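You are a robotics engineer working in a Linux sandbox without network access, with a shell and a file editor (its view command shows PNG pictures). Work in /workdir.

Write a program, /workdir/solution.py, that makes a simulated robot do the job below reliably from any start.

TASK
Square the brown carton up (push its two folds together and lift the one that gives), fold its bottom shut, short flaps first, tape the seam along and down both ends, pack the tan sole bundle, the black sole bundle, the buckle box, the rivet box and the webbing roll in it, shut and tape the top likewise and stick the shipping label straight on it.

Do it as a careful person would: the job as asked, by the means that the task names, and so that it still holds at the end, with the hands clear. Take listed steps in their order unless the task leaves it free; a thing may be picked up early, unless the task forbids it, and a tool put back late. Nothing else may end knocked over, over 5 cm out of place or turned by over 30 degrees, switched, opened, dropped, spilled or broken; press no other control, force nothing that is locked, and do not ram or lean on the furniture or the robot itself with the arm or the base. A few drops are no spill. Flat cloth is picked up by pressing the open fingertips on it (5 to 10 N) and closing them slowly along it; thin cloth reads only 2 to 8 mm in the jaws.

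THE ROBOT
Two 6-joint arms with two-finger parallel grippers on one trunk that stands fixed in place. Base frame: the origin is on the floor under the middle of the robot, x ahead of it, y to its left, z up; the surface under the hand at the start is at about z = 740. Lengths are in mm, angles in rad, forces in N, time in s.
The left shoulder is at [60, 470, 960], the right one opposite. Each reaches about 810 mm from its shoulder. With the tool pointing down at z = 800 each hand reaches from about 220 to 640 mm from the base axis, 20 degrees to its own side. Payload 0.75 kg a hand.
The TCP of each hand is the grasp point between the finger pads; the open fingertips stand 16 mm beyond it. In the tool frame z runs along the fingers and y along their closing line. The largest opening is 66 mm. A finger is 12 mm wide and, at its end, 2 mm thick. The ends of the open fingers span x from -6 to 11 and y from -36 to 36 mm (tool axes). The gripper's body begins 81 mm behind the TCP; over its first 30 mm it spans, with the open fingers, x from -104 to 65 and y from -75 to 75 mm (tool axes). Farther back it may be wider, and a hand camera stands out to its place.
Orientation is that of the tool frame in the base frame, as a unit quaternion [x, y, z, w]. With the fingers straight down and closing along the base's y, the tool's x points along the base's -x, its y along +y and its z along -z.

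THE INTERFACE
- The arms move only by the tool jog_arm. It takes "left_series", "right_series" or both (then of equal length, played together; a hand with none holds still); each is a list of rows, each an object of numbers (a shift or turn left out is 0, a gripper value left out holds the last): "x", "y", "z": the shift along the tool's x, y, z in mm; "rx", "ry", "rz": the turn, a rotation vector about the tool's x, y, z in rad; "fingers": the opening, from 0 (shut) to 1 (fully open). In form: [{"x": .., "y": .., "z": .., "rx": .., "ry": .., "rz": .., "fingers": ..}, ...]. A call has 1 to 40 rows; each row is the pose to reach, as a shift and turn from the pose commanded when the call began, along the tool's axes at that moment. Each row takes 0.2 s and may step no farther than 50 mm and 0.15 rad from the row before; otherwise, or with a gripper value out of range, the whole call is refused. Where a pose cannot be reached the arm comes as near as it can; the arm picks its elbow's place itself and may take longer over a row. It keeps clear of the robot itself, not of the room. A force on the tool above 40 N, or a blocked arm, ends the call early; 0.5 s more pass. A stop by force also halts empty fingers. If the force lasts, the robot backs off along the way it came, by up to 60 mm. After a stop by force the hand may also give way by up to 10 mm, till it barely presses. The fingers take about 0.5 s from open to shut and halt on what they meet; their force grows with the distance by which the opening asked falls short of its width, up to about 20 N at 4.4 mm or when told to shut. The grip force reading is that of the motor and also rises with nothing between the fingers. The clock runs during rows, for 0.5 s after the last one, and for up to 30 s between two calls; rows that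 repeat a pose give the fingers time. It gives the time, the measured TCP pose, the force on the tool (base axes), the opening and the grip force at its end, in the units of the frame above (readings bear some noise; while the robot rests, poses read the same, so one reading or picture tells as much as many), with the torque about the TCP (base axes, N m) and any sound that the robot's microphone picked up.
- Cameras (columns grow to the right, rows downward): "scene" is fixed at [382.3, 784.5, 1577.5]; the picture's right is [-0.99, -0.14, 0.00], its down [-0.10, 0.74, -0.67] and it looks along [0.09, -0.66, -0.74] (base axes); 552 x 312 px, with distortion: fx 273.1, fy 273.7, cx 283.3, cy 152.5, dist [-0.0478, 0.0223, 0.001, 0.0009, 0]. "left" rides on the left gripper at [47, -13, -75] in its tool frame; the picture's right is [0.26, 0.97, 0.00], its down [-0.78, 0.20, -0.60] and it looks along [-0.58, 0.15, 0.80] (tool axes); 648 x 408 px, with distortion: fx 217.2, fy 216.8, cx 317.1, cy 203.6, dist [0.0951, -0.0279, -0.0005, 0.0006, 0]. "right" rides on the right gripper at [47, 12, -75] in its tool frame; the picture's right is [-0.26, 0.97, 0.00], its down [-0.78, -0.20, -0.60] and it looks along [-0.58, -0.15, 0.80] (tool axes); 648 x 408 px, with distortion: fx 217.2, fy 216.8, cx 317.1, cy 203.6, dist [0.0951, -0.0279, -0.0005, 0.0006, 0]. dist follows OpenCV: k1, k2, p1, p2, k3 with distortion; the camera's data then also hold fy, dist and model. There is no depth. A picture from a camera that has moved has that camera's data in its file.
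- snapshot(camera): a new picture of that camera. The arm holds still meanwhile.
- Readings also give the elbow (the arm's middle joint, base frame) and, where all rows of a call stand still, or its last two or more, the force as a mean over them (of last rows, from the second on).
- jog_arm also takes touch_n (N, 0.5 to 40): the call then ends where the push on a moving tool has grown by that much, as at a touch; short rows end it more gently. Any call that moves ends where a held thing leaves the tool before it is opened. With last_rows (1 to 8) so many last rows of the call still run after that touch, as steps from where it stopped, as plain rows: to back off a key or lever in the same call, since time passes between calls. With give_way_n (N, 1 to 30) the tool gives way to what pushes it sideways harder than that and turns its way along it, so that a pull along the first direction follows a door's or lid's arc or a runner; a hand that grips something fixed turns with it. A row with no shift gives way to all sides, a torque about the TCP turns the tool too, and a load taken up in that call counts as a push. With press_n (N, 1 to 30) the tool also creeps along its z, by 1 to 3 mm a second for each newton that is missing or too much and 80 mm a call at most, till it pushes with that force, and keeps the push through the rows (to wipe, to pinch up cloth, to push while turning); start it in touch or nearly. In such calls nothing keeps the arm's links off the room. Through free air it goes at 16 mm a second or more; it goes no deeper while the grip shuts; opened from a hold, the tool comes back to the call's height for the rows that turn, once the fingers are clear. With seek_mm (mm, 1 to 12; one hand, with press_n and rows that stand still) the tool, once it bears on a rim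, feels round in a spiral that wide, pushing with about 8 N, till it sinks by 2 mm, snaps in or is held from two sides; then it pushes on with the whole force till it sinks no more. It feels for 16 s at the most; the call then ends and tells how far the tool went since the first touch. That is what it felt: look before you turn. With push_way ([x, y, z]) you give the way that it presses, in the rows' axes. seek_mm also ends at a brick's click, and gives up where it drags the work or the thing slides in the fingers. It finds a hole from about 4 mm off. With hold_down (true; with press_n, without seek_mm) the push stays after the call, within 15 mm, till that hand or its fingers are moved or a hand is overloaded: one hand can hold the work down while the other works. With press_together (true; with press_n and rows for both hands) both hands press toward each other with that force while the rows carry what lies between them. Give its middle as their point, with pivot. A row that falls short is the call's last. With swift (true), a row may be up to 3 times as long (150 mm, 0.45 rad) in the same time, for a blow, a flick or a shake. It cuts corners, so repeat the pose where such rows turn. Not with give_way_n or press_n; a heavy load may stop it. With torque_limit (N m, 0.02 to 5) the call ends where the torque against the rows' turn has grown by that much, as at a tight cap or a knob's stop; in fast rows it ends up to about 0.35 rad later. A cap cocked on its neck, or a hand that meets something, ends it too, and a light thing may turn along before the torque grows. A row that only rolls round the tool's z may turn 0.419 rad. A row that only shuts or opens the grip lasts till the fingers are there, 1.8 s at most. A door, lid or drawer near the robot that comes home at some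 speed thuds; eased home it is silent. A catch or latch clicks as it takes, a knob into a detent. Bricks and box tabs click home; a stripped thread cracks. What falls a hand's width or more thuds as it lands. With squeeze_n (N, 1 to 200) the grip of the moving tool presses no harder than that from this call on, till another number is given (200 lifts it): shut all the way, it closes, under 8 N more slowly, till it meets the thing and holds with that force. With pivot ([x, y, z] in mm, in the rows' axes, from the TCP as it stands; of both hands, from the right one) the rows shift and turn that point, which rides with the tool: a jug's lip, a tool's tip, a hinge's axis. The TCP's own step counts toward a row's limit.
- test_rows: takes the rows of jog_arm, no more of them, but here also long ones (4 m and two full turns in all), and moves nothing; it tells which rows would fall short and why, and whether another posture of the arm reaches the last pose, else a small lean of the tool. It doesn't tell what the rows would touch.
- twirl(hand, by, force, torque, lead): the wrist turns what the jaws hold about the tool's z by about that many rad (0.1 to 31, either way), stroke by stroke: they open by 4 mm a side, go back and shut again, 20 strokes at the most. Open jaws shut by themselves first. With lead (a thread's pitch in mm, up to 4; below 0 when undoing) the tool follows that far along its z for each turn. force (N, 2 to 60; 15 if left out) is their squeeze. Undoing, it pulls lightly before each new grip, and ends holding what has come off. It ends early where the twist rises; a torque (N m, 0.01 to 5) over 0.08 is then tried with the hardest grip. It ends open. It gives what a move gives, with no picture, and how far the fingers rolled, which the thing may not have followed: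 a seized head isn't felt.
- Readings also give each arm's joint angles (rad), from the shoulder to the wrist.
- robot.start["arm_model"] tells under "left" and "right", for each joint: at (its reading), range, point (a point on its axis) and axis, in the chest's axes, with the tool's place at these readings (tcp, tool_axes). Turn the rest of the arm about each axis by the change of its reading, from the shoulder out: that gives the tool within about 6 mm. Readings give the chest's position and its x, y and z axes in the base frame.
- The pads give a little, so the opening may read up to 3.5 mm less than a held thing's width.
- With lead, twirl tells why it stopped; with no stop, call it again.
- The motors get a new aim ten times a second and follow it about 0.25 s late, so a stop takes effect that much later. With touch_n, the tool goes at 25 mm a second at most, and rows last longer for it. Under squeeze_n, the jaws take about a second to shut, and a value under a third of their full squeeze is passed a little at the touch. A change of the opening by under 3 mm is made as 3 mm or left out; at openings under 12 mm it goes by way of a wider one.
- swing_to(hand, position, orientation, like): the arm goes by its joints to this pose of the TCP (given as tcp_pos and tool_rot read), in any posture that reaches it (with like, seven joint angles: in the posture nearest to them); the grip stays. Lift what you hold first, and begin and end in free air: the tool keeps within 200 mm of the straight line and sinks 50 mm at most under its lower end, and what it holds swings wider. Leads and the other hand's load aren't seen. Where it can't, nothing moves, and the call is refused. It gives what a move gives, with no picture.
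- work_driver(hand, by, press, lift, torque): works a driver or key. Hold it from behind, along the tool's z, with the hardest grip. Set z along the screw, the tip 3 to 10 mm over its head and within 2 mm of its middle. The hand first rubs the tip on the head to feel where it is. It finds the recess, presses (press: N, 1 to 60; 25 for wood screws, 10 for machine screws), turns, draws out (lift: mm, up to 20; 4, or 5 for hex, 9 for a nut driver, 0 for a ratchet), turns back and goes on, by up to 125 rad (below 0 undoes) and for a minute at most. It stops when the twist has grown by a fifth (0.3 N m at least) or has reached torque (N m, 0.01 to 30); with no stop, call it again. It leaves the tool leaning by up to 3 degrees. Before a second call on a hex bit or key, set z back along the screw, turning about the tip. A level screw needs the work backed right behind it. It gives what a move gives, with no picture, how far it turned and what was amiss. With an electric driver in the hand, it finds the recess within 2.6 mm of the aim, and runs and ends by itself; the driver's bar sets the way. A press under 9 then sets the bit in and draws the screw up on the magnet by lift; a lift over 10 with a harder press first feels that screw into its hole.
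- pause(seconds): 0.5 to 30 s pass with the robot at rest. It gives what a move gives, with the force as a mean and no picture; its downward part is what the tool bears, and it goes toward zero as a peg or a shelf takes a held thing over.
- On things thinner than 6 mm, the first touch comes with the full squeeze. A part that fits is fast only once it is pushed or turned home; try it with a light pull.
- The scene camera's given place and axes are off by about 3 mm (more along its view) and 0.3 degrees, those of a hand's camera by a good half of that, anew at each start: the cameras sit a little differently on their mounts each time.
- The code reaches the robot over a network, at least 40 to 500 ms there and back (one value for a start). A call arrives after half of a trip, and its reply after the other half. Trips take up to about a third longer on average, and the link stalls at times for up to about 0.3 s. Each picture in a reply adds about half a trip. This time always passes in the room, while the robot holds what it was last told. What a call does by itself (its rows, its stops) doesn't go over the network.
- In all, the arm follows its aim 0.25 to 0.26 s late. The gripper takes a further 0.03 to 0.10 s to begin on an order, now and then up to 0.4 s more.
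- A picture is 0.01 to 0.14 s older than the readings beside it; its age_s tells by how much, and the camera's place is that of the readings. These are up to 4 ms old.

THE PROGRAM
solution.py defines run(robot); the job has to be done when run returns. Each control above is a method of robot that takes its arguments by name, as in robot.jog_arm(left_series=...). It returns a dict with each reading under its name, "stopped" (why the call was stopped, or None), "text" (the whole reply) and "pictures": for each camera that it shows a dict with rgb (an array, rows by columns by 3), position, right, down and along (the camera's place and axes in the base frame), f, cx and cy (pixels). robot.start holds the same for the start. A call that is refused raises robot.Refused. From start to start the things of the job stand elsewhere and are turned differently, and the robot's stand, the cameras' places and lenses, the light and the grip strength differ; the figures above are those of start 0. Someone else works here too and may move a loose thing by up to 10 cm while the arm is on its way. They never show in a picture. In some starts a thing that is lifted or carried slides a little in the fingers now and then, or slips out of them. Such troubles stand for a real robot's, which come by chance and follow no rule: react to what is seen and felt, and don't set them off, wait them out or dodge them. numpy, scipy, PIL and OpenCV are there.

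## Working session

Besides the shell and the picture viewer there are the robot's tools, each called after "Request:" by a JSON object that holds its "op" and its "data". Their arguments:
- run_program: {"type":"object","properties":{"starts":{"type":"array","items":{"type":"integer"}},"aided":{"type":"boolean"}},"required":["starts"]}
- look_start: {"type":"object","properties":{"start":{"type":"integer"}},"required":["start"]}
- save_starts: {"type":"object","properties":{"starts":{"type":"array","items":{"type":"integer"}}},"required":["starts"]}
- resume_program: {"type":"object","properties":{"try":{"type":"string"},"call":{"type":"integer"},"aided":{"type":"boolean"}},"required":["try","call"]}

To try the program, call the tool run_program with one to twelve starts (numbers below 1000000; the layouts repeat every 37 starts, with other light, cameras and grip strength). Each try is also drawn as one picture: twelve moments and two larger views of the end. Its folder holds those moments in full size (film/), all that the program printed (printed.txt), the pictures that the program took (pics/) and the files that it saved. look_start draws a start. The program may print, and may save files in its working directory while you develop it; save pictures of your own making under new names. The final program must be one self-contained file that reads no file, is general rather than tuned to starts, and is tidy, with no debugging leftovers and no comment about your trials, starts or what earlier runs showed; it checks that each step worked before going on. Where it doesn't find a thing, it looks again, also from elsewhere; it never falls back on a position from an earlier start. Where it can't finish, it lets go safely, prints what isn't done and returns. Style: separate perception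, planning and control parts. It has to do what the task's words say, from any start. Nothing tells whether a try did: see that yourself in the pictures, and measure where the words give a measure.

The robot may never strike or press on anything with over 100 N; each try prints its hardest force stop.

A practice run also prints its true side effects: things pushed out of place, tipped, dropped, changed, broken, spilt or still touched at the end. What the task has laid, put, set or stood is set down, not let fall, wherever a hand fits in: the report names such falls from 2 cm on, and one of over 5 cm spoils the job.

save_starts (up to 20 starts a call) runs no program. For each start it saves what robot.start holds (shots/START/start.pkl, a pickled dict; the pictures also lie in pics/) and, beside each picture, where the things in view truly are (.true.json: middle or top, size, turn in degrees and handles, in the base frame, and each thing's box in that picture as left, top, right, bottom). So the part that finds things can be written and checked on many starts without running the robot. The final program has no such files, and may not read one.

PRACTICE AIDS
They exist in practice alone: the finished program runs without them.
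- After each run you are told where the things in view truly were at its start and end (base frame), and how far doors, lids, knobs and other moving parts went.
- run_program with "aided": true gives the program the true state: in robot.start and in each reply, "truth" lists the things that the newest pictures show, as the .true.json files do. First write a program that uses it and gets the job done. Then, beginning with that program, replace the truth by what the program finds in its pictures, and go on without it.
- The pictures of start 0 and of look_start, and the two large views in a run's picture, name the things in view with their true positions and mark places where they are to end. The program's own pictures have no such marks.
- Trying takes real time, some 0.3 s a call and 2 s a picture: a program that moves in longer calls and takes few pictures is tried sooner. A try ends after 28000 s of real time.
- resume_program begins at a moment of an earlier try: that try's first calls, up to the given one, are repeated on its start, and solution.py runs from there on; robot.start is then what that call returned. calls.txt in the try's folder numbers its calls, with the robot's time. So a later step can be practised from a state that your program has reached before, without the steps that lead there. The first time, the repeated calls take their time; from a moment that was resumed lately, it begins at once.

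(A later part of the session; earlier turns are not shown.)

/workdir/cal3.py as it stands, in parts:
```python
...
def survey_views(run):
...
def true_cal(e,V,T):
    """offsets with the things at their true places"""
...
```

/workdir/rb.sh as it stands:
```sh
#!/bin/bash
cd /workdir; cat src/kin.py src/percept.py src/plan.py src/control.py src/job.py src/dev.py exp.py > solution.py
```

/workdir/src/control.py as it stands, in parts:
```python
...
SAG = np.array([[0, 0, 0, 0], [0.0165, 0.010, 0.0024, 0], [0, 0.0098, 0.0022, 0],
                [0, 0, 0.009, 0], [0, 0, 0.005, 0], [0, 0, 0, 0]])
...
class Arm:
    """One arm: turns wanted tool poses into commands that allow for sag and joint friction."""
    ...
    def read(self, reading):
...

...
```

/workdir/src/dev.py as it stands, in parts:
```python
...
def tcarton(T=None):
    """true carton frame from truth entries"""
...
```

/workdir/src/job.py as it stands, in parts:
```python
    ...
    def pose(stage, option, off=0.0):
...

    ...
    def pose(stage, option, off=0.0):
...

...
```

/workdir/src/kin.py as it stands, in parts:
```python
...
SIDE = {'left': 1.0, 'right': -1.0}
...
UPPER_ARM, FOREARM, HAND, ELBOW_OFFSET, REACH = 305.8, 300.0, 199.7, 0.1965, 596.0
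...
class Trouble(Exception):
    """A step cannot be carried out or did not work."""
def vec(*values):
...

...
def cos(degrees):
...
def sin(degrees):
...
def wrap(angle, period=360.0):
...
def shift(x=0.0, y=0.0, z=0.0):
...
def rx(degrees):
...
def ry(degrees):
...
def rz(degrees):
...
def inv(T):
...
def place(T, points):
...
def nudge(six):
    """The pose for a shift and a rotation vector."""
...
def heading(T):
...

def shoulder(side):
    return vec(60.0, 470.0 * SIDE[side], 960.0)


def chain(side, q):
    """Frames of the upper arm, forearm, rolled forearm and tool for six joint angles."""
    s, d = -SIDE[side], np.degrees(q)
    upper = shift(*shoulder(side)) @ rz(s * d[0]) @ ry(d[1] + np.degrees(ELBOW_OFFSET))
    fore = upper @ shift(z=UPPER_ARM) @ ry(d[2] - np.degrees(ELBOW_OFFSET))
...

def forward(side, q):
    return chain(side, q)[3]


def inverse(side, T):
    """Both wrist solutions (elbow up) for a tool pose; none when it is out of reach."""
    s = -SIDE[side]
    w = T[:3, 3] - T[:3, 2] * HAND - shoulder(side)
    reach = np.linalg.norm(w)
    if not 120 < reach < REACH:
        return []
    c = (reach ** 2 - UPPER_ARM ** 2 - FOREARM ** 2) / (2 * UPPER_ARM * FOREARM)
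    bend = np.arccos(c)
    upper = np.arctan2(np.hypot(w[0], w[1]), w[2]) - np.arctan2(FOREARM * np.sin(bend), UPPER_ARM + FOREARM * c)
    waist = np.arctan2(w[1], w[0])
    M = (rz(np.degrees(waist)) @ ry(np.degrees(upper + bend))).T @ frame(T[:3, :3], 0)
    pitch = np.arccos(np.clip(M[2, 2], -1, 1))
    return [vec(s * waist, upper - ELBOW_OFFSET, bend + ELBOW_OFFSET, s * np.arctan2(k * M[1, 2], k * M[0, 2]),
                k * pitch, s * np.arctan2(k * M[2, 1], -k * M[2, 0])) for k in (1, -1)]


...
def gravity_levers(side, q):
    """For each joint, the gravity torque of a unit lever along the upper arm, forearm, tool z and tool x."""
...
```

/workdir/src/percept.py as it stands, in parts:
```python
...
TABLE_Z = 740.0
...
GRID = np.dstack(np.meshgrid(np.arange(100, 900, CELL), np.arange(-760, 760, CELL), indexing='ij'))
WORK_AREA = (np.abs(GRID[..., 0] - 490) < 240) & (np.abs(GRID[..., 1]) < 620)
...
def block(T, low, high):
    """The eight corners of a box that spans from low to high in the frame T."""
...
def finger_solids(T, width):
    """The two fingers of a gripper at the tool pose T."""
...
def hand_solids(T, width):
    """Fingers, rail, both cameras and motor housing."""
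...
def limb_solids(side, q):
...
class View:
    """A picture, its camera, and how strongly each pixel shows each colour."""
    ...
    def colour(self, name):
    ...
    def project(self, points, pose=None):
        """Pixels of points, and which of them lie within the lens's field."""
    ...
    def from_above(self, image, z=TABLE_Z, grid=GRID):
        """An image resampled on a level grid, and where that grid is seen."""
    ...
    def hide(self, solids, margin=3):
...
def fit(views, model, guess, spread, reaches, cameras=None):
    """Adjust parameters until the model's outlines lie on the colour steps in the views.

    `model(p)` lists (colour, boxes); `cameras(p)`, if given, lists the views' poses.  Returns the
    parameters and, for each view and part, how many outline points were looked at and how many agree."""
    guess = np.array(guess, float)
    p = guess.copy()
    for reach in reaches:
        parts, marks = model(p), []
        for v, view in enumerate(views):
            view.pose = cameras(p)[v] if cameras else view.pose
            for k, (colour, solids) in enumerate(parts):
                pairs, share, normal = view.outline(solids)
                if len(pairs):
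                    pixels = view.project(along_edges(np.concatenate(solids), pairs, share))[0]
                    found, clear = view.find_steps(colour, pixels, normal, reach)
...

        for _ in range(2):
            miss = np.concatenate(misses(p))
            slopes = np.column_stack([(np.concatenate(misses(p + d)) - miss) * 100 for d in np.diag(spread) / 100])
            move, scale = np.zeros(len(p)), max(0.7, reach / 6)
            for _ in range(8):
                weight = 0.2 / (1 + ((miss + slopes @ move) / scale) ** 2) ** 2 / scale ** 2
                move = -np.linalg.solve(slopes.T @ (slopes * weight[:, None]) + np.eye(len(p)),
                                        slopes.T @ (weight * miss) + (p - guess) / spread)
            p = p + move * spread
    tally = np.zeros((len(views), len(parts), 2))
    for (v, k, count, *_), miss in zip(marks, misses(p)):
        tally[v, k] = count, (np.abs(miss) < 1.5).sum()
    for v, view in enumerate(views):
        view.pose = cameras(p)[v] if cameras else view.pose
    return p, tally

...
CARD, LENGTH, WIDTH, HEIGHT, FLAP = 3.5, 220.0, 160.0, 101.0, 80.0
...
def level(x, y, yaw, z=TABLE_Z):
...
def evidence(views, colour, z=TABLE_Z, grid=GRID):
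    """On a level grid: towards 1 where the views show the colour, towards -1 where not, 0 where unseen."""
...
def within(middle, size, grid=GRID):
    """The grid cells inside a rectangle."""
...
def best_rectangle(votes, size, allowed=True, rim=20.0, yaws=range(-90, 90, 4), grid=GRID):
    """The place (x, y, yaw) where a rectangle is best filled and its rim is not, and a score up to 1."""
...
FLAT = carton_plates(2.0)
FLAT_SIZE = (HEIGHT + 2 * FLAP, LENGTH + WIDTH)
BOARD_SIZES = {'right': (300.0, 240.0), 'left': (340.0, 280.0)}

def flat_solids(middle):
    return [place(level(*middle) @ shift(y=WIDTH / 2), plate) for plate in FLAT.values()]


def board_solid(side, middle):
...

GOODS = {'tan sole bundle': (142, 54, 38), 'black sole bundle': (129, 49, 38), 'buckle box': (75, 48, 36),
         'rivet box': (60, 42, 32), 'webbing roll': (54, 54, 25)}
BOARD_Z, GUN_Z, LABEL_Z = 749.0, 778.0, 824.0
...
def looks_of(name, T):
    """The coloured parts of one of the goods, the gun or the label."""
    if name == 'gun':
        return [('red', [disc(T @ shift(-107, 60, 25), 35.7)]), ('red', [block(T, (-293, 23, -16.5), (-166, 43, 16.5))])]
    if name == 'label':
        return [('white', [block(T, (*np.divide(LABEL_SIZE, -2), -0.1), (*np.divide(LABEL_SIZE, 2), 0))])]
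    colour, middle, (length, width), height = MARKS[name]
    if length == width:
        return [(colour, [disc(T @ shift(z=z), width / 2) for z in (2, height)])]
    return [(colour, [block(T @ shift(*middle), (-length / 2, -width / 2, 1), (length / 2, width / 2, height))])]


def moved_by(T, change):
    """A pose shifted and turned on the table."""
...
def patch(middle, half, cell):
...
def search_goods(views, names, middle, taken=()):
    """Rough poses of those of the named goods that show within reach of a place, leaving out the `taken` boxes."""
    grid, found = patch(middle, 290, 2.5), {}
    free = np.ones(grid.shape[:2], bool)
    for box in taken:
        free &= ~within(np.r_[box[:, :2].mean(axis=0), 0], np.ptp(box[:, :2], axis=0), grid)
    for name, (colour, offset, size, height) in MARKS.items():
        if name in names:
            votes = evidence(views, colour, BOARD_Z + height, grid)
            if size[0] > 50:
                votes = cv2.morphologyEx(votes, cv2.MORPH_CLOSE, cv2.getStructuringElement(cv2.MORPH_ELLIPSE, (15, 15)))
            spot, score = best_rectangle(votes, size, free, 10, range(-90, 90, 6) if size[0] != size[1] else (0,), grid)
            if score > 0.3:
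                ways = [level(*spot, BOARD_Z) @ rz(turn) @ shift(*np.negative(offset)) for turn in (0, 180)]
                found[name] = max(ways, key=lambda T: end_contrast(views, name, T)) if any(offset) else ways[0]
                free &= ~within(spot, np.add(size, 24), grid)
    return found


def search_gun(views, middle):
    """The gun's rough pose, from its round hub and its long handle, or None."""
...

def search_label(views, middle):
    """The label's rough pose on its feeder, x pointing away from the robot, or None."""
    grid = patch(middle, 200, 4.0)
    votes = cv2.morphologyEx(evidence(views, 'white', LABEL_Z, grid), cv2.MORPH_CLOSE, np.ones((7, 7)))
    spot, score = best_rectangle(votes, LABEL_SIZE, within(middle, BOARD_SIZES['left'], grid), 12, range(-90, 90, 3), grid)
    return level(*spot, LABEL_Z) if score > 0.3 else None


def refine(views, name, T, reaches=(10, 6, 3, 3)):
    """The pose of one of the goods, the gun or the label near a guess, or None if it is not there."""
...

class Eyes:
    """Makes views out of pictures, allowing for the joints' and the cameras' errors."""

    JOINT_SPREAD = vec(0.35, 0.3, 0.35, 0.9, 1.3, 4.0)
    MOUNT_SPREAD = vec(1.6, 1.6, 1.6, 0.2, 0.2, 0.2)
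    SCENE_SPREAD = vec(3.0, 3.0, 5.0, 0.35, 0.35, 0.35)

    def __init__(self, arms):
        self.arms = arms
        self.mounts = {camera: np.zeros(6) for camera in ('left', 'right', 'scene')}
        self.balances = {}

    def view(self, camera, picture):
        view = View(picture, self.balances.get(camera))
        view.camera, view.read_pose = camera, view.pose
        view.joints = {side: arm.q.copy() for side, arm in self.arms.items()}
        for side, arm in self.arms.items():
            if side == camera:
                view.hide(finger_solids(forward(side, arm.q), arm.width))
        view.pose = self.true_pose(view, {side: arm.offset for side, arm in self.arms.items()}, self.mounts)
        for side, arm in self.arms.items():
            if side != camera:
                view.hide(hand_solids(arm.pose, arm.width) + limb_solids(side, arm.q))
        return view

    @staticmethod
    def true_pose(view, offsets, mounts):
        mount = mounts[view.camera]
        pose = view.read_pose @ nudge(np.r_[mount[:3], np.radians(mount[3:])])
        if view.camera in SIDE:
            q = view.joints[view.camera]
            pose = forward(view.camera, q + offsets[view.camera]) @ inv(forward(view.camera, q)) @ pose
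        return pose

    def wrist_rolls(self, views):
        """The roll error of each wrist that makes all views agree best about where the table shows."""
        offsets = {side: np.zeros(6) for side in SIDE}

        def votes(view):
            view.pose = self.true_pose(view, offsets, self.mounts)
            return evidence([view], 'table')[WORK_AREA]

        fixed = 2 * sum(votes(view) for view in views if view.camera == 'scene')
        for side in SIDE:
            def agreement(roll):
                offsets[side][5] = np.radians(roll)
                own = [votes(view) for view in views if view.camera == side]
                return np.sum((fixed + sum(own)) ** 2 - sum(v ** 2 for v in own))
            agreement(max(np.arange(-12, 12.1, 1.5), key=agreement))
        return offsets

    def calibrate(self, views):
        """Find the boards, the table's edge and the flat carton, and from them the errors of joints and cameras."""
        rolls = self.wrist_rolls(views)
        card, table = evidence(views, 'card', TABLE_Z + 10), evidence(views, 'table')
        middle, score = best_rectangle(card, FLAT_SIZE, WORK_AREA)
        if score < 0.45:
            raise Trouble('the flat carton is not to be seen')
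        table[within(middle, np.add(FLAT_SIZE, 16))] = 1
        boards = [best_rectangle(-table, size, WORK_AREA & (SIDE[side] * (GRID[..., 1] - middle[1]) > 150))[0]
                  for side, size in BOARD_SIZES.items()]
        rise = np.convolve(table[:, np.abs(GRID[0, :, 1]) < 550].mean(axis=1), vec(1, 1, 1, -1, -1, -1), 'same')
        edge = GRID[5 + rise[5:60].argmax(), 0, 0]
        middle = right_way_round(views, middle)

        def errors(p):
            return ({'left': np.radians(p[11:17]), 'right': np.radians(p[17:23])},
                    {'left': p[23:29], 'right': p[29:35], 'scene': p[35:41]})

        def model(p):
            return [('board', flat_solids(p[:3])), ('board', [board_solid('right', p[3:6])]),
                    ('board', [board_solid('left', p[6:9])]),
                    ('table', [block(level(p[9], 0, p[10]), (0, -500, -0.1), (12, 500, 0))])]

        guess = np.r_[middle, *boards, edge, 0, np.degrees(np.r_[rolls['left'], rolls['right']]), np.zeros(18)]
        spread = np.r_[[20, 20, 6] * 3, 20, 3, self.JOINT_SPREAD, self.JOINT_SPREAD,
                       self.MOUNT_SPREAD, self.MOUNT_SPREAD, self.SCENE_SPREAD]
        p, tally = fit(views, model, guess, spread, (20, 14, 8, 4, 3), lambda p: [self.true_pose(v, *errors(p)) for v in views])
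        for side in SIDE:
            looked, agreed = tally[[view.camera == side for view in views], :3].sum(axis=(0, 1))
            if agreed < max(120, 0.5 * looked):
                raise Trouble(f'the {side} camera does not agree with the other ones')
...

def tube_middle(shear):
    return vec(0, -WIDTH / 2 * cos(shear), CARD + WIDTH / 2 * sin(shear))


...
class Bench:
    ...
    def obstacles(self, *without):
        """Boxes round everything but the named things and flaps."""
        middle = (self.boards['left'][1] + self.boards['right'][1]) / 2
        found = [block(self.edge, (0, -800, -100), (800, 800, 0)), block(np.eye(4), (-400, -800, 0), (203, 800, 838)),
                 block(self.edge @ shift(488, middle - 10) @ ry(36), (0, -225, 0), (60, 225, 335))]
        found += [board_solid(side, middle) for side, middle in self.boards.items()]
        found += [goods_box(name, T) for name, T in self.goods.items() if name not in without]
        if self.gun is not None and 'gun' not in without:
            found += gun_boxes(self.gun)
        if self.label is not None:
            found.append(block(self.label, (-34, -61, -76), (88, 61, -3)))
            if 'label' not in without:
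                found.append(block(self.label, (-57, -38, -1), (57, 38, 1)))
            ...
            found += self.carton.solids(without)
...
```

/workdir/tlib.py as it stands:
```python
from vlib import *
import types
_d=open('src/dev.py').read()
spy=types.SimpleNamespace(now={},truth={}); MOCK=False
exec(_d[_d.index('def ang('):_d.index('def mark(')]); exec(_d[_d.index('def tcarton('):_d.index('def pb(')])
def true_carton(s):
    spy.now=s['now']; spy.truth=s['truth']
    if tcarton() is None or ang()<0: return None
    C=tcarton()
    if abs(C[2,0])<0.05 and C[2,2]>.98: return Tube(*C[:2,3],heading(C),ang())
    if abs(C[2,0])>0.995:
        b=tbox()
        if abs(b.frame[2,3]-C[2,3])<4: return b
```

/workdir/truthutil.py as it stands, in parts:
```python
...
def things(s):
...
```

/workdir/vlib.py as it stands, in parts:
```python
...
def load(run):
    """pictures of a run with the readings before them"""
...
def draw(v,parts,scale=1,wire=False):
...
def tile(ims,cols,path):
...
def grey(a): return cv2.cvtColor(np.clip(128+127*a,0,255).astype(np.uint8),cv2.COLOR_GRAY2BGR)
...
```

```bash
cd /workdir; cat > t1.py <<'E'
from cal3 import *
import sys
np.set_printoptions(precision=2)
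for st in map(int,sys.argv[1:]):
    S,e,V=survey_views(f'072_start{st}'); p0,t,parts=true_cal(e,V,S[-1]['truth'])
    r=S[5]['reading']; print(st,[ (forward(h,S[5]['q'][h])[:3,3]-r[h+'_tcp_pos']).round(1) for h in SIDE], r['chest position'])
    for s in S[len(V):]:
        for h in SIDE: e.arms[h].read(s['reading'])
        V.append(e.view(s['cam'],s['pic']))
    H=[(v,s) for v,s in zip(V,S) if v.camera!='scene']; V=[v for v,s in H]
    for v in V: v.M=inv(forward(v.camera,v.joints[v.camera]))@v.read_pose
    def fk(h,q,x):
        s,d=-SIDE[h],np.degrees(q)
        upper=shift(*shoulder(h)+x[0:3])@rx(x[3])@ry(x[4])@rz(s*d[0])@rx(x[5])@ry(d[1]+np.degrees(ELBOW_OFFSET))
        fore=upper@shift(z=UPPER_ARM+x[6])@rx(x[7])@rz(x[8])@ry(d[2]-np.degrees(ELBOW_OFFSET))
        wrist=fore@shift(z=FOREARM+x[9])@rx(x[10])@rz(s*d[3])
        return wrist@rx(x[11])@ry(d[4])@rx(x[12])@rz(s*d[5])@shift(z=HAND)
    def ident(n,idx,val):
        a=np.full(n,1e-4); a[idx]=val; return a
    for name,sp in (('none',ident(25,[],0)),('base',ident(25,[0,1,2,3,4],[3,3,3,.5,.5])),('len',ident(25,[6,9],3)),('skew',ident(25,[5,7,8,10,11,12],.5)),('sin',ident(25,list(range(13,25)),.6))):
        idx=np.flatnonzero(sp>1e-3); n=len(idx)
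        def cams(p):
            out=[]
            for v in V:
                k=int(v.camera=='right'); x=np.zeros(25); x[idx]=p[24+n*k:24+n*k+n]; q=v.joints[v.camera]; m=p[12+6*k:18+6*k]; d=q-vec(.6,.2,1.6,0,1.2,.6)
                out.append(fk(v.camera,q+np.radians(p[6*k:6*k+6]+x[13:19]*np.sin(d)+x[19:25]*(np.cos(d)-.8)),x)@v.M@nudge(np.r_[m[:3],np.radians(m[3:])]))
            return out
        p,t=fit(V,lambda p:parts,np.r_[p0[:24],np.zeros(2*n)],np.r_[e.JOINT_SPREAD*3,e.JOINT_SPREAD*3,e.MOUNT_SPREAD,e.MOUNT_SPREAD,sp[idx],sp[idx]],(12,8,6,4,3,3),cams)
        print(' ',name,t.sum((0,1)),p[24:24+n],p[24+n:])
E
python3 t1.py 14 31 > /tmp/1 & python3 t1.py 3 18 > /tmp/2; wait; cat /tmp/1 /tmp/2
```

```text
14 [array([ 0.3, -0.2,  0. ]), array([0.2, 0.4, 0.1])] [-0.1, -0.1, 960.0]
  none [2883. 1657.] [] []
  base [2929. 1973.] [-3.49  2.04 -1.35  0.09 -0.  ] [ 1.96  3.86  0.3  -0.25 -0.83]
  len [2898. 1705.] [-0.94 -1.8 ] [0.17 2.32]
  skew [2913. 1827.] [-0.07  0.51 -0.19  0.08 -0.15  0.21] [-0.49  0.26 -0.44  0.08 -0.01 -0.54]
  sin [2930. 1893.] [ 0.58  0.4  -0.08  0.13 -0.16 -0.02  0.11  0.06 -0.02 -0.28  0.41 -0.18] [-0.75 -0.26 -0.07  0.46  0.06 -0.31 -0.19  0.07 -0.4   0.36  0.44 -0.13]
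31 [array([0.3, 0.2, 0.1]), array([0.1, 0. , 0.2])] [-0.0, -0.1, 960.0]
  none [3926. 2116.] [] []
  base [3944. 2464.] [-2.65 -3.17 -0.18  0.11 -0.06] [-5.8  -3.58 -0.64 -0.01  0.23]
  len [3936. 2170.] [-0.15 -0.64] [-3.27 -1.45]
  skew [3952. 2241.] [ 0.3  -0.2   0.19  0.07 -0.28 -0.23] [-0.39 -0.28  0.11 -0.44 -0.03 -0.23]
  sin [3944. 2331.] [-0.2  -0.11 -0.03 -0.1   0.29 -0.23  0.48  0.15  0.44  0.66 -0.14 -0.2 ] [ 0.73  0.59  0.03 -0.79 -0.11  0.16  0.44  0.05  0.46  0.35 -0.37 -0.09]
3 [array([ 0.2, -0.5, -0.4]), array([-0.1,  0. ,  0. ])] [0.0, -0.1, 959.9]
  none [4037. 2346.] [] []
  base [4017. 3003.] [10.37 -2.5   0.49  0.07 -0.06] [-3.62 -0.14 -0.81 -0.1  -0.69]
  len [3996. 2414.] [3.44 3.61] [-0.66 -1.52]
  skew [4004. 2511.] [ 0.54 -0.39  0.24  0.12  0.59 -0.17] [-0.13  0.01 -0.13  0.13  0.11 -0.02]
  sin [3962. 2659.] [-0.98 -0.83 -0.4   0.41 -0.43  0.18 -0.42 -0.12 -0.05 -0.65  0.5  -0.13] [-0.11  0.43 -0.05 -0.17  0.16 -0.21 -0.1  -0.13 -0.4   0.18 -0.15 -0.12]
18 [array([ 0.1, -0.1, -0.1]), array([ 0.1,  0. , -0.6])] [0.1, -0.1, 960.0]
  none [3397. 2074.] [] []
  base [3408. 2378.] [-1.84  2.12  3.25 -0.23  0.02] [-0.4   0.16 -1.01 -0.18 -0.87]
  len [3381. 2048.] [-1.77 -0.81] [-0.61  0.12]
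  skew [3378. 2202.] [-0.15  0.08 -0.1   0.04  0.26 -0.24] [-0.18  0.07 -0.32  0.3  -0.27 -0.08]
  sin [3395. 2250.] [ 0.31  0.62  0.13  0.06  0.05  0.02  0.01  0.01 -0.45  0.1   0.51 -0.06] [-0.42  0.18  0.24  0.25  0.2  -0.31  0.18  0.36 -0.32 -0.26  0.52 -0.22]
```

```bash
cd /workdir; cat > t1.py <<'E'
from cal3 import *
import sys
np.set_printoptions(precision=1)
for st in map(int,sys.argv[1:]):
    S,e,V=survey_views(f'072_start{st}'); p0,t,parts=true_cal(e,V,S[-1]['truth'])
    for s in S[len(V):]:
        for h in SIDE: e.arms[h].read(s['reading'])
        V.append(e.view(s['cam'],s['pic']))
    H=[(v,s) for v,s in zip(V,S) if v.camera!='scene']; V=[v for v,s in H]
    for v in V: v.M=inv(forward(v.camera,v.joints[v.camera]))@v.read_pose
    print(st)
    for name,sp in (('shift',[10,10,10,1e-3,1e-3,1e-3,1e-3]),('tilt',[10,10,10,1,1,1e-3,1e-3]),('flex',[10,10,10,1e-3,1e-3,.5,.5])):
        def cams(p):
            out=[]
            for v in V:
                h=v.camera; k=int(h=='right'); x=p[24+7*k:31+7*k]; q=v.joints[h]; m=p[12+6*k:18+6*k]; g=(SAG*gravity_levers(h,q)).sum(1)
                out.append(shift(*shoulder(h)+x[:3])@rx(x[3])@ry(x[4])@shift(*-shoulder(h))@forward(h,q+np.radians(p[6*k:6*k+6])+g*vec(0,x[5],x[5],x[6],x[6],0))@v.M@nudge(np.r_[m[:3],np.radians(m[3:])]))
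            return out
        p,t=fit(V,lambda p:parts,np.r_[p0[:24],np.zeros(14)],np.r_[e.JOINT_SPREAD*4,e.JOINT_SPREAD*4,e.MOUNT_SPREAD,e.MOUNT_SPREAD,sp,sp],(14,10,8,6,4,3,3),cams)
        print(' ',name,t.sum((0,1)),*[(p[:6],p[12:15],p[24:27],p[6:12],p[18:21],p[31:34]),(p[27:29],p[34:36]),(p[29:31]*10,p[36:38]*10)][['shift','tilt','flex'].index(name)])
E
python3 t1.py 14 31 0 6 > /tmp/1 & python3 t1.py 3 18 22 27 > /tmp/2; wait; cat /tmp/1 /tmp/2
```

```text
14
  shift [2922. 1894.] [-0.   0.5 -0.5  0.3 -0.8 -1. ] [-1.5  2.1  2.8] [-3.6  2.2 -1.1] [ 1.2  1.  -0.3 -4.6  0.5  3.5] [ 0.4  1.4 -4.2] [3.8 4.6 7.7]
  tilt [2912. 1993.] [ 0.1 -0.1] [-0.3 -1. ]
  flex [2933. 1910.] [ 0.8 -1.6] [ 0.6 -2.7]
31
  shift [3938. 2446.] [ 1.2  0.5 -0.1 -4.1 -1.1  1.5] [-1.2  0.8 -5.2] [-3.2 -3.6 -0.2] [-0.9 -0.4  0.1  3.5 -1.5 -0.2] [-1.2  0.5  0.7] [-6.7 -3.8 -1.6]
  tilt [3933. 2476.] [ 0.1 -0.2] [0.  0.2]
  flex [3932. 2473.] [1.5 4.2] [-2.  -0.9]
0
  shift [3837. 2642.] [ 0.4  0.2 -0.3 -0.5  1.6  1.3] [-0.9 -0.7  1.3] [3.7 1.4 0.1] [-0.4 -0.  -0.4  1.   0.5 -2.8] [-0.2  0.5 -1.6] [-1.5  1.3 -1.6]
  tilt [3866. 2661.] [-0.2  0.3] [ 0.2 -0. ]
  flex [3856. 2660.] [-1.   0.1] [ 1.1 -0. ]
6
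  shift [3870. 2968.] [-0.3  0.7 -0.3  0.6  0.2 -2.5] [-1.2 -0.2 -1.5] [ 0.2 -0.1  3.3] [ 0.6  0.1  0.1 -2.4 -0.5  4.9] [-0.5 -2.4  0. ] [-2.2  3.1  1.4]
  tilt [3882. 2949.] [-0.3 -0.4] [-0.2 -0.1]
  flex [3860. 2960.] [ 0.2 -2.3] [ 1.3 -0.3]
3
  shift [4000. 2929.] [ 1.4  0.4 -0.  -4.1  2.8 -2. ] [ 1.5  0.6 -1.6] [11.  -2.2  1. ] [ 0.7  0.3 -0.1 -1.8 -1.2 -3.3] [ 0.4 -2.1 -0.7] [-1.8 -0.4  1.5]
  tilt [4021. 3017.] [0.2 0.3] [-0.1 -0.8]
  flex [4000. 2893.] [1.6 3. ] [ 2.6 -1.3]
18
  shift [3393. 2270.] [-1.1  0.6 -0.1  3.4 -1.4 -0.1] [ 1.9 -1.4 -2. ] [-2.5  1.6  2.8] [ 0.8  0.2  0.5 -1.  -0.9 -0.9] [1.3 0.9 4.1] [ 4.  -3.7  4.4]
  tilt [3398. 2375.] [-0.3  0. ] [-0.1 -1.1]
  flex [3392. 2287.] [ 2.6 -3.6] [ 1.4 -5.5]
22
  shift [4125. 2993.] [-0.7  0.6 -0.7  2.1  0.4  1.4] [ 0.  -2.  -2.6] [-0.4  1.1  1.4] [ 0.6  0.5 -0.1 -2.7 -0.4  3.3] [-0.3  0.8  0.6] [-0.9  2.1  3. ]
  tilt [4135. 3045.] [-0.3 -0.2] [-0.4 -0.2]
  flex [4119. 2996.] [ 2.1 -2.9] [-0.1 -2.6]
27
  shift [3603. 2569.] [ 0.3  0.3  0.1 -1.1 -0.1  2.2] [-0.9 -0.7  2. ] [ 1.7 -1.   1.7] [ 0.1 -0.  -0.2 -0.2  0.9 -2.6] [ 0.8 -2.  -2.6] [ 2.4  0.3 -1.9]
  tilt [3618. 2569.] [-0.3 -0.3] [-0.2 -0.6]
  flex [3595. 2560.] [ 2.2 -4.4] [ 3.3 -2.5]
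```

```bash
cd /workdir; python3 - <<'E'
s=open('src/kin.py').read()
s=s.replace('''def shoulder(side):
    return vec(60.0, 470.0 * SIDE[side], 960.0)


def chain(side, q):
    """Frames of the upper arm, forearm, rolled forearm and tool for six joint angles."""
    s, d = -SIDE[side], np.degrees(q)
    upper = shift(*shoulder(side)) @ rz''','''def stand(side, error=np.zeros(5)):
    """An arm's frame at its shoulder, given how far it is shifted and tilted from the place that the readings assume."""
    return shift(60, 470 * SIDE[side], 960) @ shift(*error[:3]) @ rx(error[3]) @ ry(error[4])


STANDS = {side: stand(side) for side in SIDE}


def shoulder(side):
    return STANDS[side][:3, 3]


def chain(side, q, base=None):
    """Frames of the upper arm, forearm, rolled forearm and tool for six joint angles."""
    s, d = -SIDE[side], np.degrees(q)
    upper = (STANDS[side] if base is None else base) @ rz''')
s=s.replace('''def forward(side, q):
    return chain(side, q)[3]''','''def forward(side, q, base=None):
    return chain(side, q, base)[3]''')
s=s.replace('''    s = -SIDE[side]
    w = T[:3, 3] - T[:3, 2] * HAND - shoulder(side)
''','''    s, T = -SIDE[side], inv(STANDS[side]) @ T
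    w = T[:3, 3] - T[:3, 2] * HAND
''')
open('src/kin.py','w').write(s)

s=open('src/percept.py').read()
a=s.index("class Eyes:"); b=s.index("def tube_middle")
s=s[:a]+'''class Eyes:
    """Makes views out of pictures, allowing for the errors of the arms and the cameras.

    Each camera's errors begin with its mount's shift and turn; a hand's go on with its arm's joints and stand."""

    HAND_SPREAD = vec(1.6, 1.6, 1.6, 0.2, 0.2, 0.2, 0.8, 0.45, 0.4, 2.5, 1.4, 3.5, 4.0, 4.0, 2.5, 0.25, 0.25)
    SPREADS = {'left': HAND_SPREAD, 'right': HAND_SPREAD, 'scene': vec(3.0, 3.0, 5.0, 0.35, 0.35, 0.35)}
    JOINTS, ROLL, STAND = slice(6, 12), 11, slice(12, 17)

    def __init__(self, arms):
        self.arms = arms
        self.errors = {camera: 0 * spread for camera, spread in self.SPREADS.items()}
        self.balances = {}

    def view(self, camera, picture):
        view = View(picture, self.balances.get(camera))
        view.camera, view.mount = camera, view.pose
        if camera in SIDE:
            arm = self.arms[camera]
            hand = forward(camera, arm.q, stand(camera))
            view.hide(finger_solids(hand, arm.width))
            view.joints, view.mount = arm.q.copy(), inv(hand) @ view.pose
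        view.pose = self.true_pose(view, self.errors[camera])
        for side, arm in self.arms.items():
            if side != camera:
                view.hide(hand_solids(arm.pose, arm.width) + limb_solids(side, arm.q + arm.offset))
        return view

    def true_pose(self, view, error):
        mount = view.mount @ nudge(np.r_[error[:3], np.radians(error[3:6])])
        if view.camera not in SIDE:
            return mount
        return forward(view.camera, view.joints + np.radians(error[self.JOINTS]), stand(view.camera, error[self.STAND])) @ mount

    def find_rolls(self, views):
        """Find the roll error of each wrist that makes all views agree best about where the table shows."""
        def votes(view):
            view.pose = self.true_pose(view, self.errors[view.camera])
            return evidence([view], 'table')[WORK_AREA]

        fixed = 2 * sum(votes(view) for view in views if view.camera == 'scene')
        for side in SIDE:
            def agreement(roll):
                self.errors[side][self.ROLL] = roll
                own = [votes(view) for view in views if view.camera == side]
                return np.sum((fixed + sum(own)) ** 2 - sum(v ** 2 for v in own))
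            agreement(max(np.arange(-12, 12.1, 1.5), key=agreement))

    def calibrate(self, views, things, reaches):
        """Fit the errors together with the poses of some things; returns those poses."""
        ends = np.cumsum([len(spread) for spread in self.SPREADS.values()])

        def errors(p):
            return dict(zip(self.SPREADS, np.split(p, ends)))

        def poses(p):
            return {name: moved_by(T, change) for (name, T), change in zip(things.items(), p[ends[-1]:].reshape(-1, 3))}

        p, tally = fit(views, lambda p: [part for name, T in poses(p).items() for part in looks_of(name, T)],
                       np.r_[np.concatenate(list(self.errors.values())), np.zeros(3 * len(things))],
                       np.r_[np.concatenate(list(self.SPREADS.values())), [20, 20, 6] * len(things)], reaches,
                       lambda p: [self.true_pose(view, errors(p)[view.camera]) for view in views])
        for side in SIDE:
            looked, agreed = tally[[view.camera == side for view in views]].sum(axis=(0, 1))
            print('cal', side, looked, agreed)
            if agreed < max(120, 0.35 * looked):
                raise Trouble(f'the {side} camera does not agree with the other ones')
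        self.errors = errors(p)
        for camera in self.errors:
            self.balances[camera] = np.median([view.balance for view in views if view.camera == camera], axis=0)
        return poses(p)


'''+s[b:]
s=s.replace('''    `model(p)` lists (colour, boxes); `cameras(p)`, if given, lists the views' poses.  Returns the
    parameters and,''','''    `model(p)` lists (colour, boxes); `cameras(p)`, if given, lists the views' poses.  The parameters are
    expected within `spread` of zero.  Returns them and,''')
s=s.replace('''    guess = np.array(guess, float)
    p = guess.copy()
''','''    p = np.array(guess, float)
''').replace("(p - guess) / spread","p / spread")
a=s.index("def flat_solids"); b=s.index("GOODS = {")
s=s[:a]+'''def board_solid(side, T):
    half = np.array(BOARD_SIZES[side]) / 2
    return block(T, (*-half, 0), (*half, 9))


def slot_depth(views, T):
    """How dark the slots between the upper flaps are, if the flat carton's middle has this pose."""
    depths = []
    for sign in (1, -1):
        x, y = np.meshgrid(sign * np.arange(62, 120, 4.0), np.arange(16, 45, 1.0), indexing='ij')
        grid = place(T, np.dstack([x, y, 0 * x]))[..., :2]
        for view in views:
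            light, seen = view.from_above(view.light, TABLE_Z + 12, grid)
            if seen.all():
                profile = light.mean(axis=0)
                depths.append(np.median(profile) - profile[8:-8].min())
    return np.mean(depths) if depths else 0.0


def right_way_round(views, T):
    """The pose of the flat carton's middle, turned so that the bottom flaps are towards its -x."""
    return max((T, T @ rz(180)), key=lambda way: slot_depth(views, way))


def search_flat(views):
    """The rough pose of the flat carton's middle."""
    middle, score = best_rectangle(evidence(views, 'card', TABLE_Z + 10), FLAT_SIZE, WORK_AREA)
    if score < 0.45:
        raise Trouble('the flat carton is not to be seen')
    return right_way_round(views, level(*middle))


def search_table(views):
    """Rough poses of the flat carton, the boards to either side of it and the table's near edge."""
    flat, table = search_flat(views), evidence(views, 'table')
    table[within(np.r_[flat[:2, 3], heading(flat)], np.add(FLAT_SIZE, 16))] = 1
    found = {side: level(*best_rectangle(-table, size, WORK_AREA & (SIDE[side] * (GRID[..., 1] - flat[1, 3]) > 150))[0])
             for side, size in BOARD_SIZES.items()}
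    rise = np.convolve(table[:, np.abs(GRID[0, :, 1]) < 550].mean(axis=1), vec(1, 1, 1, -1, -1, -1), 'same')
    return {**found, 'flat': flat, 'edge': level(GRID[5 + rise[5:60].argmax(), 0, 0], 0, 0)}


'''+s[b:]
s=s.replace('''    """The coloured parts of one of the goods, the gun or the label."""
''','''    """The coloured parts of a thing."""
    if name in BOARD_SIZES:
        return [('board', [board_solid(name, T)])]
    if name == 'flat':
        return [('board', [place(T @ shift(y=WIDTH / 2), plate) for plate in FLAT.values()])]
    if name == 'edge':
        return [('table', [block(T, (0, -500, -0.1), (12, 500, 0))])]
''')
s=s.replace('''def search_label(views, middle):
    """The label's rough pose on its feeder, x pointing away from the robot, or None."""
    grid''','''def search_label(views, board):
    """The label's rough pose on its feeder, x pointing away from the robot, or None."""
    middle = np.r_[board[:2, 3], heading(board)]
    grid''')
s=s.replace("middle = (self.boards['left'][1] + self.boards['right'][1]) / 2","middle = (self.boards['left'][1, 3] + self.boards['right'][1, 3]) / 2")
s=s.replace("[board_solid(side, middle) for side, middle in self.boards.items()]","[board_solid(side, T) for side, T in self.boards.items()]")
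open('src/percept.py','w').write(s)
E
cat > cal3.py <<'E'
from tlib import *
import time,truthutil
def all_views(run):
    S=load(run); e=Eyes({h:Arm(h,S[0]['reading']) for h in SIDE}); V=[]
    for s in S:
        for h in SIDE: e.arms[h].read(s['reading'])
        V.append(e.view(s['cam'],s['pic']))
    return S,e,V
def truth_things(T):
    D={n:level(*T[n]['centre'][:2],T[n]['yaw']+90,749) for n in GOODS}
    t=T['red tape gun']; D['gun']=level(*t['centre'][:2],t['yaw'],778)@shift(141,-50,0)
    t=T['shipping label']; D['label']=level(*t['centre'][:2],t['yaw']+90,824); spy.now=T; D['flat']=tcarton(T)@shift(y=-80); return D
def err(A,B,per=360):
    return None if A is None else np.r_[(A-B)[:2,3],wrap(heading(A)-heading(B),per)].round().astype(int).tolist()
E
cat > t1.py <<'E'
from cal3 import *
for st in map(int,sys.argv[1:]):
    S,e,V=all_views(f'072_start{st}'); D=truth_things(S[-1]['truth']); V0=V[:19]; t0=time.time()
    e.find_rolls(V0); T=e.calibrate(V0,search_table(V0),(24,18,12,8,5,3))
    for v in V: v.pose=e.true_pose(v,e.errors[v.camera])
    near=V[19:] or V
    for nm,VV in (('all',V),('near',near)):
        F=search_goods(VV,GOODS,T['right'][:2,3]); F.update(gun=search_gun(VV,T['left'][:2,3]),label=search_label(VV,T['left']))
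        print(st,nm,[err(F.get(n),D[n],360 if 'sole' in n or n=='gun' else 180) for n in D if n!='flat'])
    T=e.calibrate(V,{**T,**{n:f for n,f in F.items() if f is not None}},(8,5,3,3))
    print(st,'fit',[err(T.get(n),D[n],360 if 'sole' in n or n=='gun' else 180) for n in D],round(time.time()-t0))
    print('   ',e.errors['left'][6:],e.errors['right'][6:])
E
python3 t1.py 14 31 0 6 > /tmp/1 2>&1 & python3 t1.py 3 18 22 27 > /tmp/2 2>&1; wait; cat /tmp/1 /tmp/2 | sed 's/, /,/g' | awk '/^cal/{printf "%s ", $3"/"$4; next} {print}'
```

```text
1083.0/755.0 767.0/484.0 14 all [[-1,-3,-3],[-3,-3,-3],None,None,[-7,1,0],[0,-3,-1],[0,-1,2]]
14 near [[-1,-3,-3],[-3,-3,-3],None,None,[-7,1,0],[0,-3,-1],[0,-1,2]]
1538.0/1057.0 1180.0/724.0 14 fit [[-1,-3,0],[-2,-3,-1],None,None,[-1,-2,0],[-2,-5,-1],[1,-2,-1],[-1,-2,0]] 19
    [ 0.3  0.3 -0.5  0.3 -0.7 -0.9 -2.9  3.1 -2.   0.1  0.1] [ 1.2  0.1  0.2 -4.4  0.5  3.5  1.5  3.1  1.  -0.3 -0.3]
832.0/501.0 980.0/612.0 31 all [[3,1,-3],[4,1,-3],[-24,2,-86],[1,5,-2],[4,8,0],[5,-3,-2],[3,3,-2]]
31 near [[6,1,-3],[4,1,-3],[-4,79,4],[1,2,-2],[4,5,0],[1,1,-2],[3,3,-2]]
1982.0/1266.0 2066.0/1147.0 31 fit [[5,3,0],[5,3,0],[-2,77,5],[5,4,0],[4,4,0],[5,8,1],[3,3,0],[5,2,0]] 20
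    [ 0.9  0.1 -0.  -4.1 -1.1  1.5 -1.4 -2.  -0.3  0.1  0.1] [-1.  -0.2  0.   3.6 -1.5 -0.3 -1.  -0.3 -1.6  0.1 -0. ]
978.0/704.0 1091.0/780.0 0 all [[-2,3,1],[0,1,1],[-31,23,86],[-1,-1,2],[0,2,10],[2,-1,-1],[-1,0,2]]
0 near [[1,3,1],[0,1,1],None,[1,-1,-4],[0,0,10],[2,8,2],[-1,0,2]]
1938.0/1374.0 1954.0/1349.0 0 fit [[-1,3,1],[0,2,1],None,[-1,2,0],[-1,2,11],[-1,3,1],[-2,-1,0],[0,2,0]] 21
    [ 0.2  0.  -0.1 -0.6  1.6  1.4  3.2 -0.2  0.7  0.1  0.1] [-0.3 -0.1 -0.2  1.   0.3 -2.7 -0.8  1.4  1.   0.2  0.3]
966.0/721.0 924.0/755.0 6 all [[0,-4,1],[-1,-1,1],[-34,-7,-82],[-4,-4,-4],[-4,-2,4],[0,-6,-1],[0,-4,2]]
6 near [[0,-6,1],[-1,-1,1],[-24,68,-88],[-4,-6,2],[-2,-2,4],[0,-2,-1],[0,-4,2]]
2018.0/1482.0 2036.0/1429.0 6 fit [[-1,-3,0],[-1,-2,0],[-20,63,-88],[-2,-2,0],[-2,-2,4],[2,-1,0],[0,-5,0],[-1,-3,0]] 20
    [-0.1  0.3 -0.   0.5  0.3 -2.6  1.9 -3.6  1.8  0.   0.1] [ 0.6 -0.   0.2 -2.5 -0.5  5.  -3.2  1.3  1.2 -0.1  0. ]
963.0/664.0 1080.0/816.0 3 all [[0,-1,-1],[0,2,-1],[-34,1,-84],[-4,-4,0],[-2,3,2],[-3,2,0],[-6,4,0]]
3 near [[0,-1,-1],[0,2,-1],[-7,83,6],[-4,-1,0],[0,3,2],[0,15,3],[-6,4,0]]
2082.0/1450.0 2055.0/1403.0 3 fit [[-1,2,0],[0,2,0],[-7,85,6],[-1,4,0],[0,4,2],[-4,8,2],[-6,5,1],[-2,3,0]] 22
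    [ 0.8  0.4 -0.1 -4.1  2.8 -2.   4.2 -2.3  2.2  0.1  0.2] [ 1.   0.3  0.  -1.8 -1.2 -3.4 -3.2  0.9  1.  -0.1 -0.3]
1314.0/788.0 1017.0/626.0 18 all [[0,-1,3],[1,-2,3],[-37,-7,-68],[-4,-7,-2],[-2,-3,6],[4,-4,0],[4,-1,0]]
18 near [[0,-6,3],[1,-2,3],[-27,-10,-80],[-4,-4,-2],[-2,-3,6],[4,0,0],[4,-1,0]]
2091.0/1339.0 1951.0/1231.0 18 fit [[0,-2,0],[0,-2,0],[-16,-13,-89],[-1,-2,-1],[-1,-1,6],[3,-1,1],[1,-4,0],[0,-2,0]] 22
    [-1.   0.3  0.2  3.5 -1.4 -0.  -0.8  0.1  2.4 -0.1  0. ] [ 0.2  0.2  0.5 -1.  -0.8 -1.  -0.5  0.1  2.1 -0.2 -0.3]
1210.0/812.0 1155.0/799.0 22 all [[-2,1,4],[-1,1,4],[-7,41,-79],[-7,0,5],[-5,2,-83],[-1,-1,0],[0,-3,0]]
22 near [[-2,1,4],[1,-2,-2],[-7,-31,-79],[-2,-2,-1],[-2,-3,-83],[-1,3,0],[0,-3,0]]
2258.0/1579.0 2319.0/1410.0 22 fit [[0,-1,0],[0,-2,0],[-8,-35,-78],[-1,-2,1],[-1,-2,-83],[-2,-1,0],[-2,-2,0],[-2,-2,0]] 23
    [-0.7  0.5 -0.5  2.   0.4  1.4 -2.1 -1.   2.1 -0.1  0. ] [ 0.9  0.1  0.1 -2.8 -0.4  3.5 -1.  -0.6  1.2 -0.2 -0.1]
1135.0/762.0 1058.0/701.0 27 all [[-2,-2,-1],[-1,0,-1],[-35,22,84],[-24,16,78],[-3,4,8],[2,-2,0],[-3,1,0]]
27 near [[-2,1,-1],[-1,0,-1],[-28,4,-78],[-4,-1,0],[-3,1,8],[5,11,3],[-3,1,3]]
2016.0/1337.0 2069.0/1319.0 27 fit [[-1,1,0],[-1,1,0],[-17,-6,-78],[-1,1,0],[-1,1,8],[0,6,2],[-3,0,1],[-2,2,0]] 20
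    [ 0.2  0.3  0.1 -1.1 -0.1  2.3 -1.2 -1.6  2.7  0.1 -0.1] [ 0.2  0.4 -0.3 -0.2  0.8 -2.6 -0.3  1.2  0.4 -0.  -0.2]
```

```bash
cd /workdir; cat > t1.py <<'E'
from cal3 import *
out={}
for st in map(int,sys.argv[1:]):
    S,e,V=all_views(f'072_start{st}'); D=truth_things(S[-1]['truth']); V0=V[:19]
    e.find_rolls(V0); T=e.calibrate(V0,search_table(V0),(24,18,12,8,5,3))
    pickle.dump((e.errors,e.balances,T),open(f'/tmp/c{st}.pkl','wb'))
E
python3 t1.py 14 31 0 6 > /tmp/1 2>&1 & python3 t1.py 3 18 22 27 > /tmp/2 2>&1; wait
cat >> cal3.py <<'E'
def cal_views(st):
    S=load(f'072_start{st}'); e=Eyes({h:Arm(h,S[0]['reading']) for h in SIDE}); V=[]
    e.errors,e.balances,T=pickle.load(open(f'/tmp/c{st}.pkl','rb'))
    for s in S:
        for h in SIDE: e.arms[h].read(s['reading'])
        V.append(e.view(s['cam'],s['pic']))
    return S,e,V,T,truth_things(S[-1]['truth'])
E
cat > t1.py <<'E'
from cal3 import *
ims=[]
for st in (0,3,6,22):
    S,e,V,T,D=cal_views(st); grid=patch(D['buckle box'][:3,3],70,1.0)
    for v in [v for v in V[19:] if v.camera=='right']:
        ims+=[np.clip(v.from_above(v.rgb,785,grid)[0],0,255).astype(np.uint8)[:,:,::-1]]+[grey(evidence([v],c,785,grid)) for c in ('green','white')]
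tile(ims,6,'/tmp/a.png')
E
python3 t1.py
```

```text
(no output)
```

View /tmp/a.png

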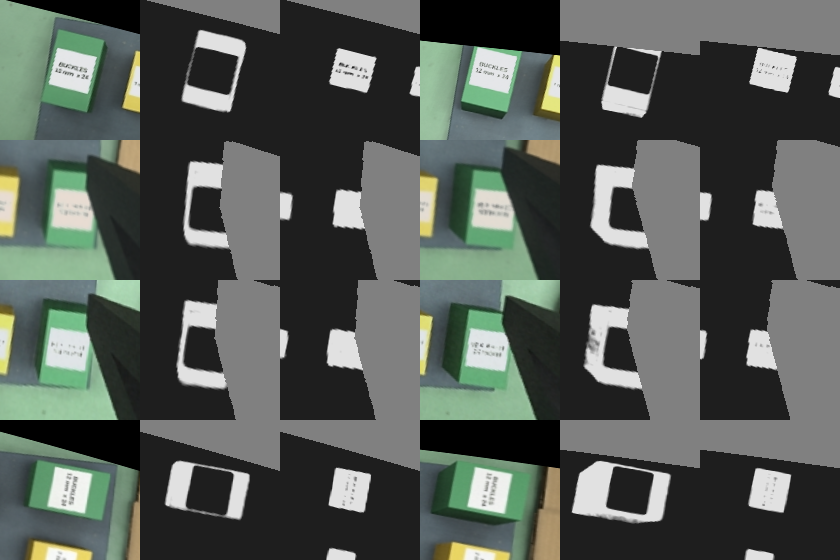

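```bash
cd /workdir; python3 - <<'E'
s=open('src/percept.py').read()
s=s.replace('''            if size[0] > 50:
                votes = cv2.morphologyEx(votes, cv2.MORPH_CLOSE, cv2.getStructuringElement(cv2.MORPH_ELLIPSE, (15, 15)))
''','''            if name.endswith('box'):
                sticker = np.minimum(evidence(views, 'white', BOARD_Z + height, grid), cv2.dilate(votes, np.ones((17, 17))))
                votes = np.maximum(votes, sticker)
''')
open('src/percept.py','w').write(s)
E
cat > t1.py <<'E'
from cal3 import *
for st in (14,31,0,6,3,18,22,27):
    S,e,V,T,D=cal_views(st); near=[v for v in V[19:]] or V; t0=time.time()
    for nm,VV in (('all',V),('near',near)):
        F=search_goods(VV,GOODS,T['right'][:2,3]); F.update(gun=search_gun(VV,T['left'][:2,3]),label=search_label(VV,T['left']))
        if nm=='near': F={n:f if f is None else refine([v for v in VV if v.camera==('right' if n in GOODS else 'left')],n,f) for n,f in F.items()}
        print(st,nm,str([err(F.get(n),D[n],360 if 'sole' in n or n=='gun' else 1e-9 if 'roll' in n else 180) for n in D if n!='flat']).replace(' ',''),round(time.time()-t0))
E
python3 t1.py
```

```text
14 all [[-1,-3,-3],[-3,-3,-3],[-3,-3,-2],None,[-4,1,0],[0,-3,-1],[0,-1,2]] 2
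14 near [[-1,-4,-1],[-2,-4,-1],[-1,-3,-1],None,[-1,-2,0],[-2,-6,-2],[1,-2,-1]] 4
31 all [[3,1,-3],[4,1,-3],[1,2,-2],[1,5,-2],[4,8,0],[5,-3,-2],[3,3,-2]] 2
31 near [[6,3,-1],[4,2,-1],None,[4,6,0],[6,6,0],[4,5,1],[2,2,0]] 3
0 all [[-2,3,1],[0,1,1],[-1,1,2],[-1,-1,2],[0,2,0],[2,-1,-1],[-1,0,2]] 2
0 near [[-1,3,0],[0,2,0],[0,3,1],[0,2,0],[0,3,0],[2,7,2],[-2,-1,0]] 3
6 all [[0,-4,1],[-1,-1,1],[-2,-4,-4],[-4,-4,-4],[-4,-2,0],[0,-6,-1],[0,-4,2]] 2
6 near [[0,-3,0],[0,-3,0],None,[-1,-2,1],[-1,-2,0],[3,-1,1],[1,-5,0]] 3
3 all [[0,-1,-1],[0,2,-1],[-2,1,0],[-4,-1,0],[-2,3,0],[-3,2,0],[-6,4,0]] 2
3 near [[0,1,0],[0,1,0],None,[0,3,0],[1,3,0],[0,12,3],[-5,4,1]] 3
18 all [[0,-1,3],[1,-2,3],[-2,-5,-2],[-4,-4,-2],[-2,-3,0],[4,-4,0],[4,-1,0]] 2
18 near [[1,-3,0],[0,-3,0],[0,-3,0],[0,-3,0],[0,-3,0],[6,4,1],[2,-2,0]] 3
22 all [[-2,1,4],[-1,1,4],[-2,1,-1],[-5,0,5],[-5,2,0],[-1,-1,0],[0,-3,0]] 1
22 near [[0,0,0],[0,-1,0],[0,-1,0],[-1,-1,0],[0,-2,0],[2,4,1],[-1,-1,1]] 3
27 all [[-2,-2,-1],[-1,0,-1],[-25,4,-6],[-19,4,-6],[-3,4,0],[2,-2,0],[-3,1,0]] 1
27 near [[-1,1,0],[-1,1,0],[-1,2,0],[-1,2,0],[0,1,0],[3,10,3],[-2,1,1]] 2
```

```bash
cd /workdir; cat > t1.py <<'E'
from cal3 import *
ims=[]
for st in (3,27,0):
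    S,e,V,T,D=cal_views(st); VV=[v for v in V[19:] if v.camera=='left']
    for v in VV:
        c=v.project(place(D['gun'],[(-160,50,20)]))[0][0].astype(int); x0=max(0,c[0]-80); y0=max(0,c[1]-110)
        ims.append(draw(v,looks_of('gun',D['gun']),2)[2*y0:2*y0+400,2*x0:2*x0+300]); 
        if v is VV[0]: ims.append(cv2.resize(grey(v.colour('red')*2-1)[y0:y0+200,x0:x0+150],None,fx=2,fy=2))
        px=v.project(place(D['gun'],[(-107,85,25),(-107,105,25),(-230,33,16)]))[0].round().astype(int)
        print(st,[np.array([v.r[b,a],v.b[b,a],v.light[b,a]]).round(2).tolist() for a,b in px if 0<=b<408])
tile(ims,5,'/tmp/a.png')
E
python3 t1.py | sed 's/0000[0-9]*//g; s/9999[0-9]*/9/g'
```

```text
3 [[0.579, -0.039, 4.789], [0.259, -0.419, 5.05], [0.54, -0.05, 4.82]]
3 [[0.479, -0.039, 4.94], [0.14, -0.189, 5.32], [0.55, -0.029, 4.869]]
27 [[0.519, -0.029, 4.96], [0.25, -0.349, 5.179], [0.56, -0.039, 4.909]]
27 [[0.46, -0.029, 5.039], [0.14, -0.17, 5.409]]
0 [[0.509, -0.029, 4.84], [0.239, -0.349, 5.07], [0.54, -0.05, 4.78]]
0 [[0.43, -0.019, 5.019], [0.109, -0.15, 5.389], [0.68, -0.039, 4.659]]
```

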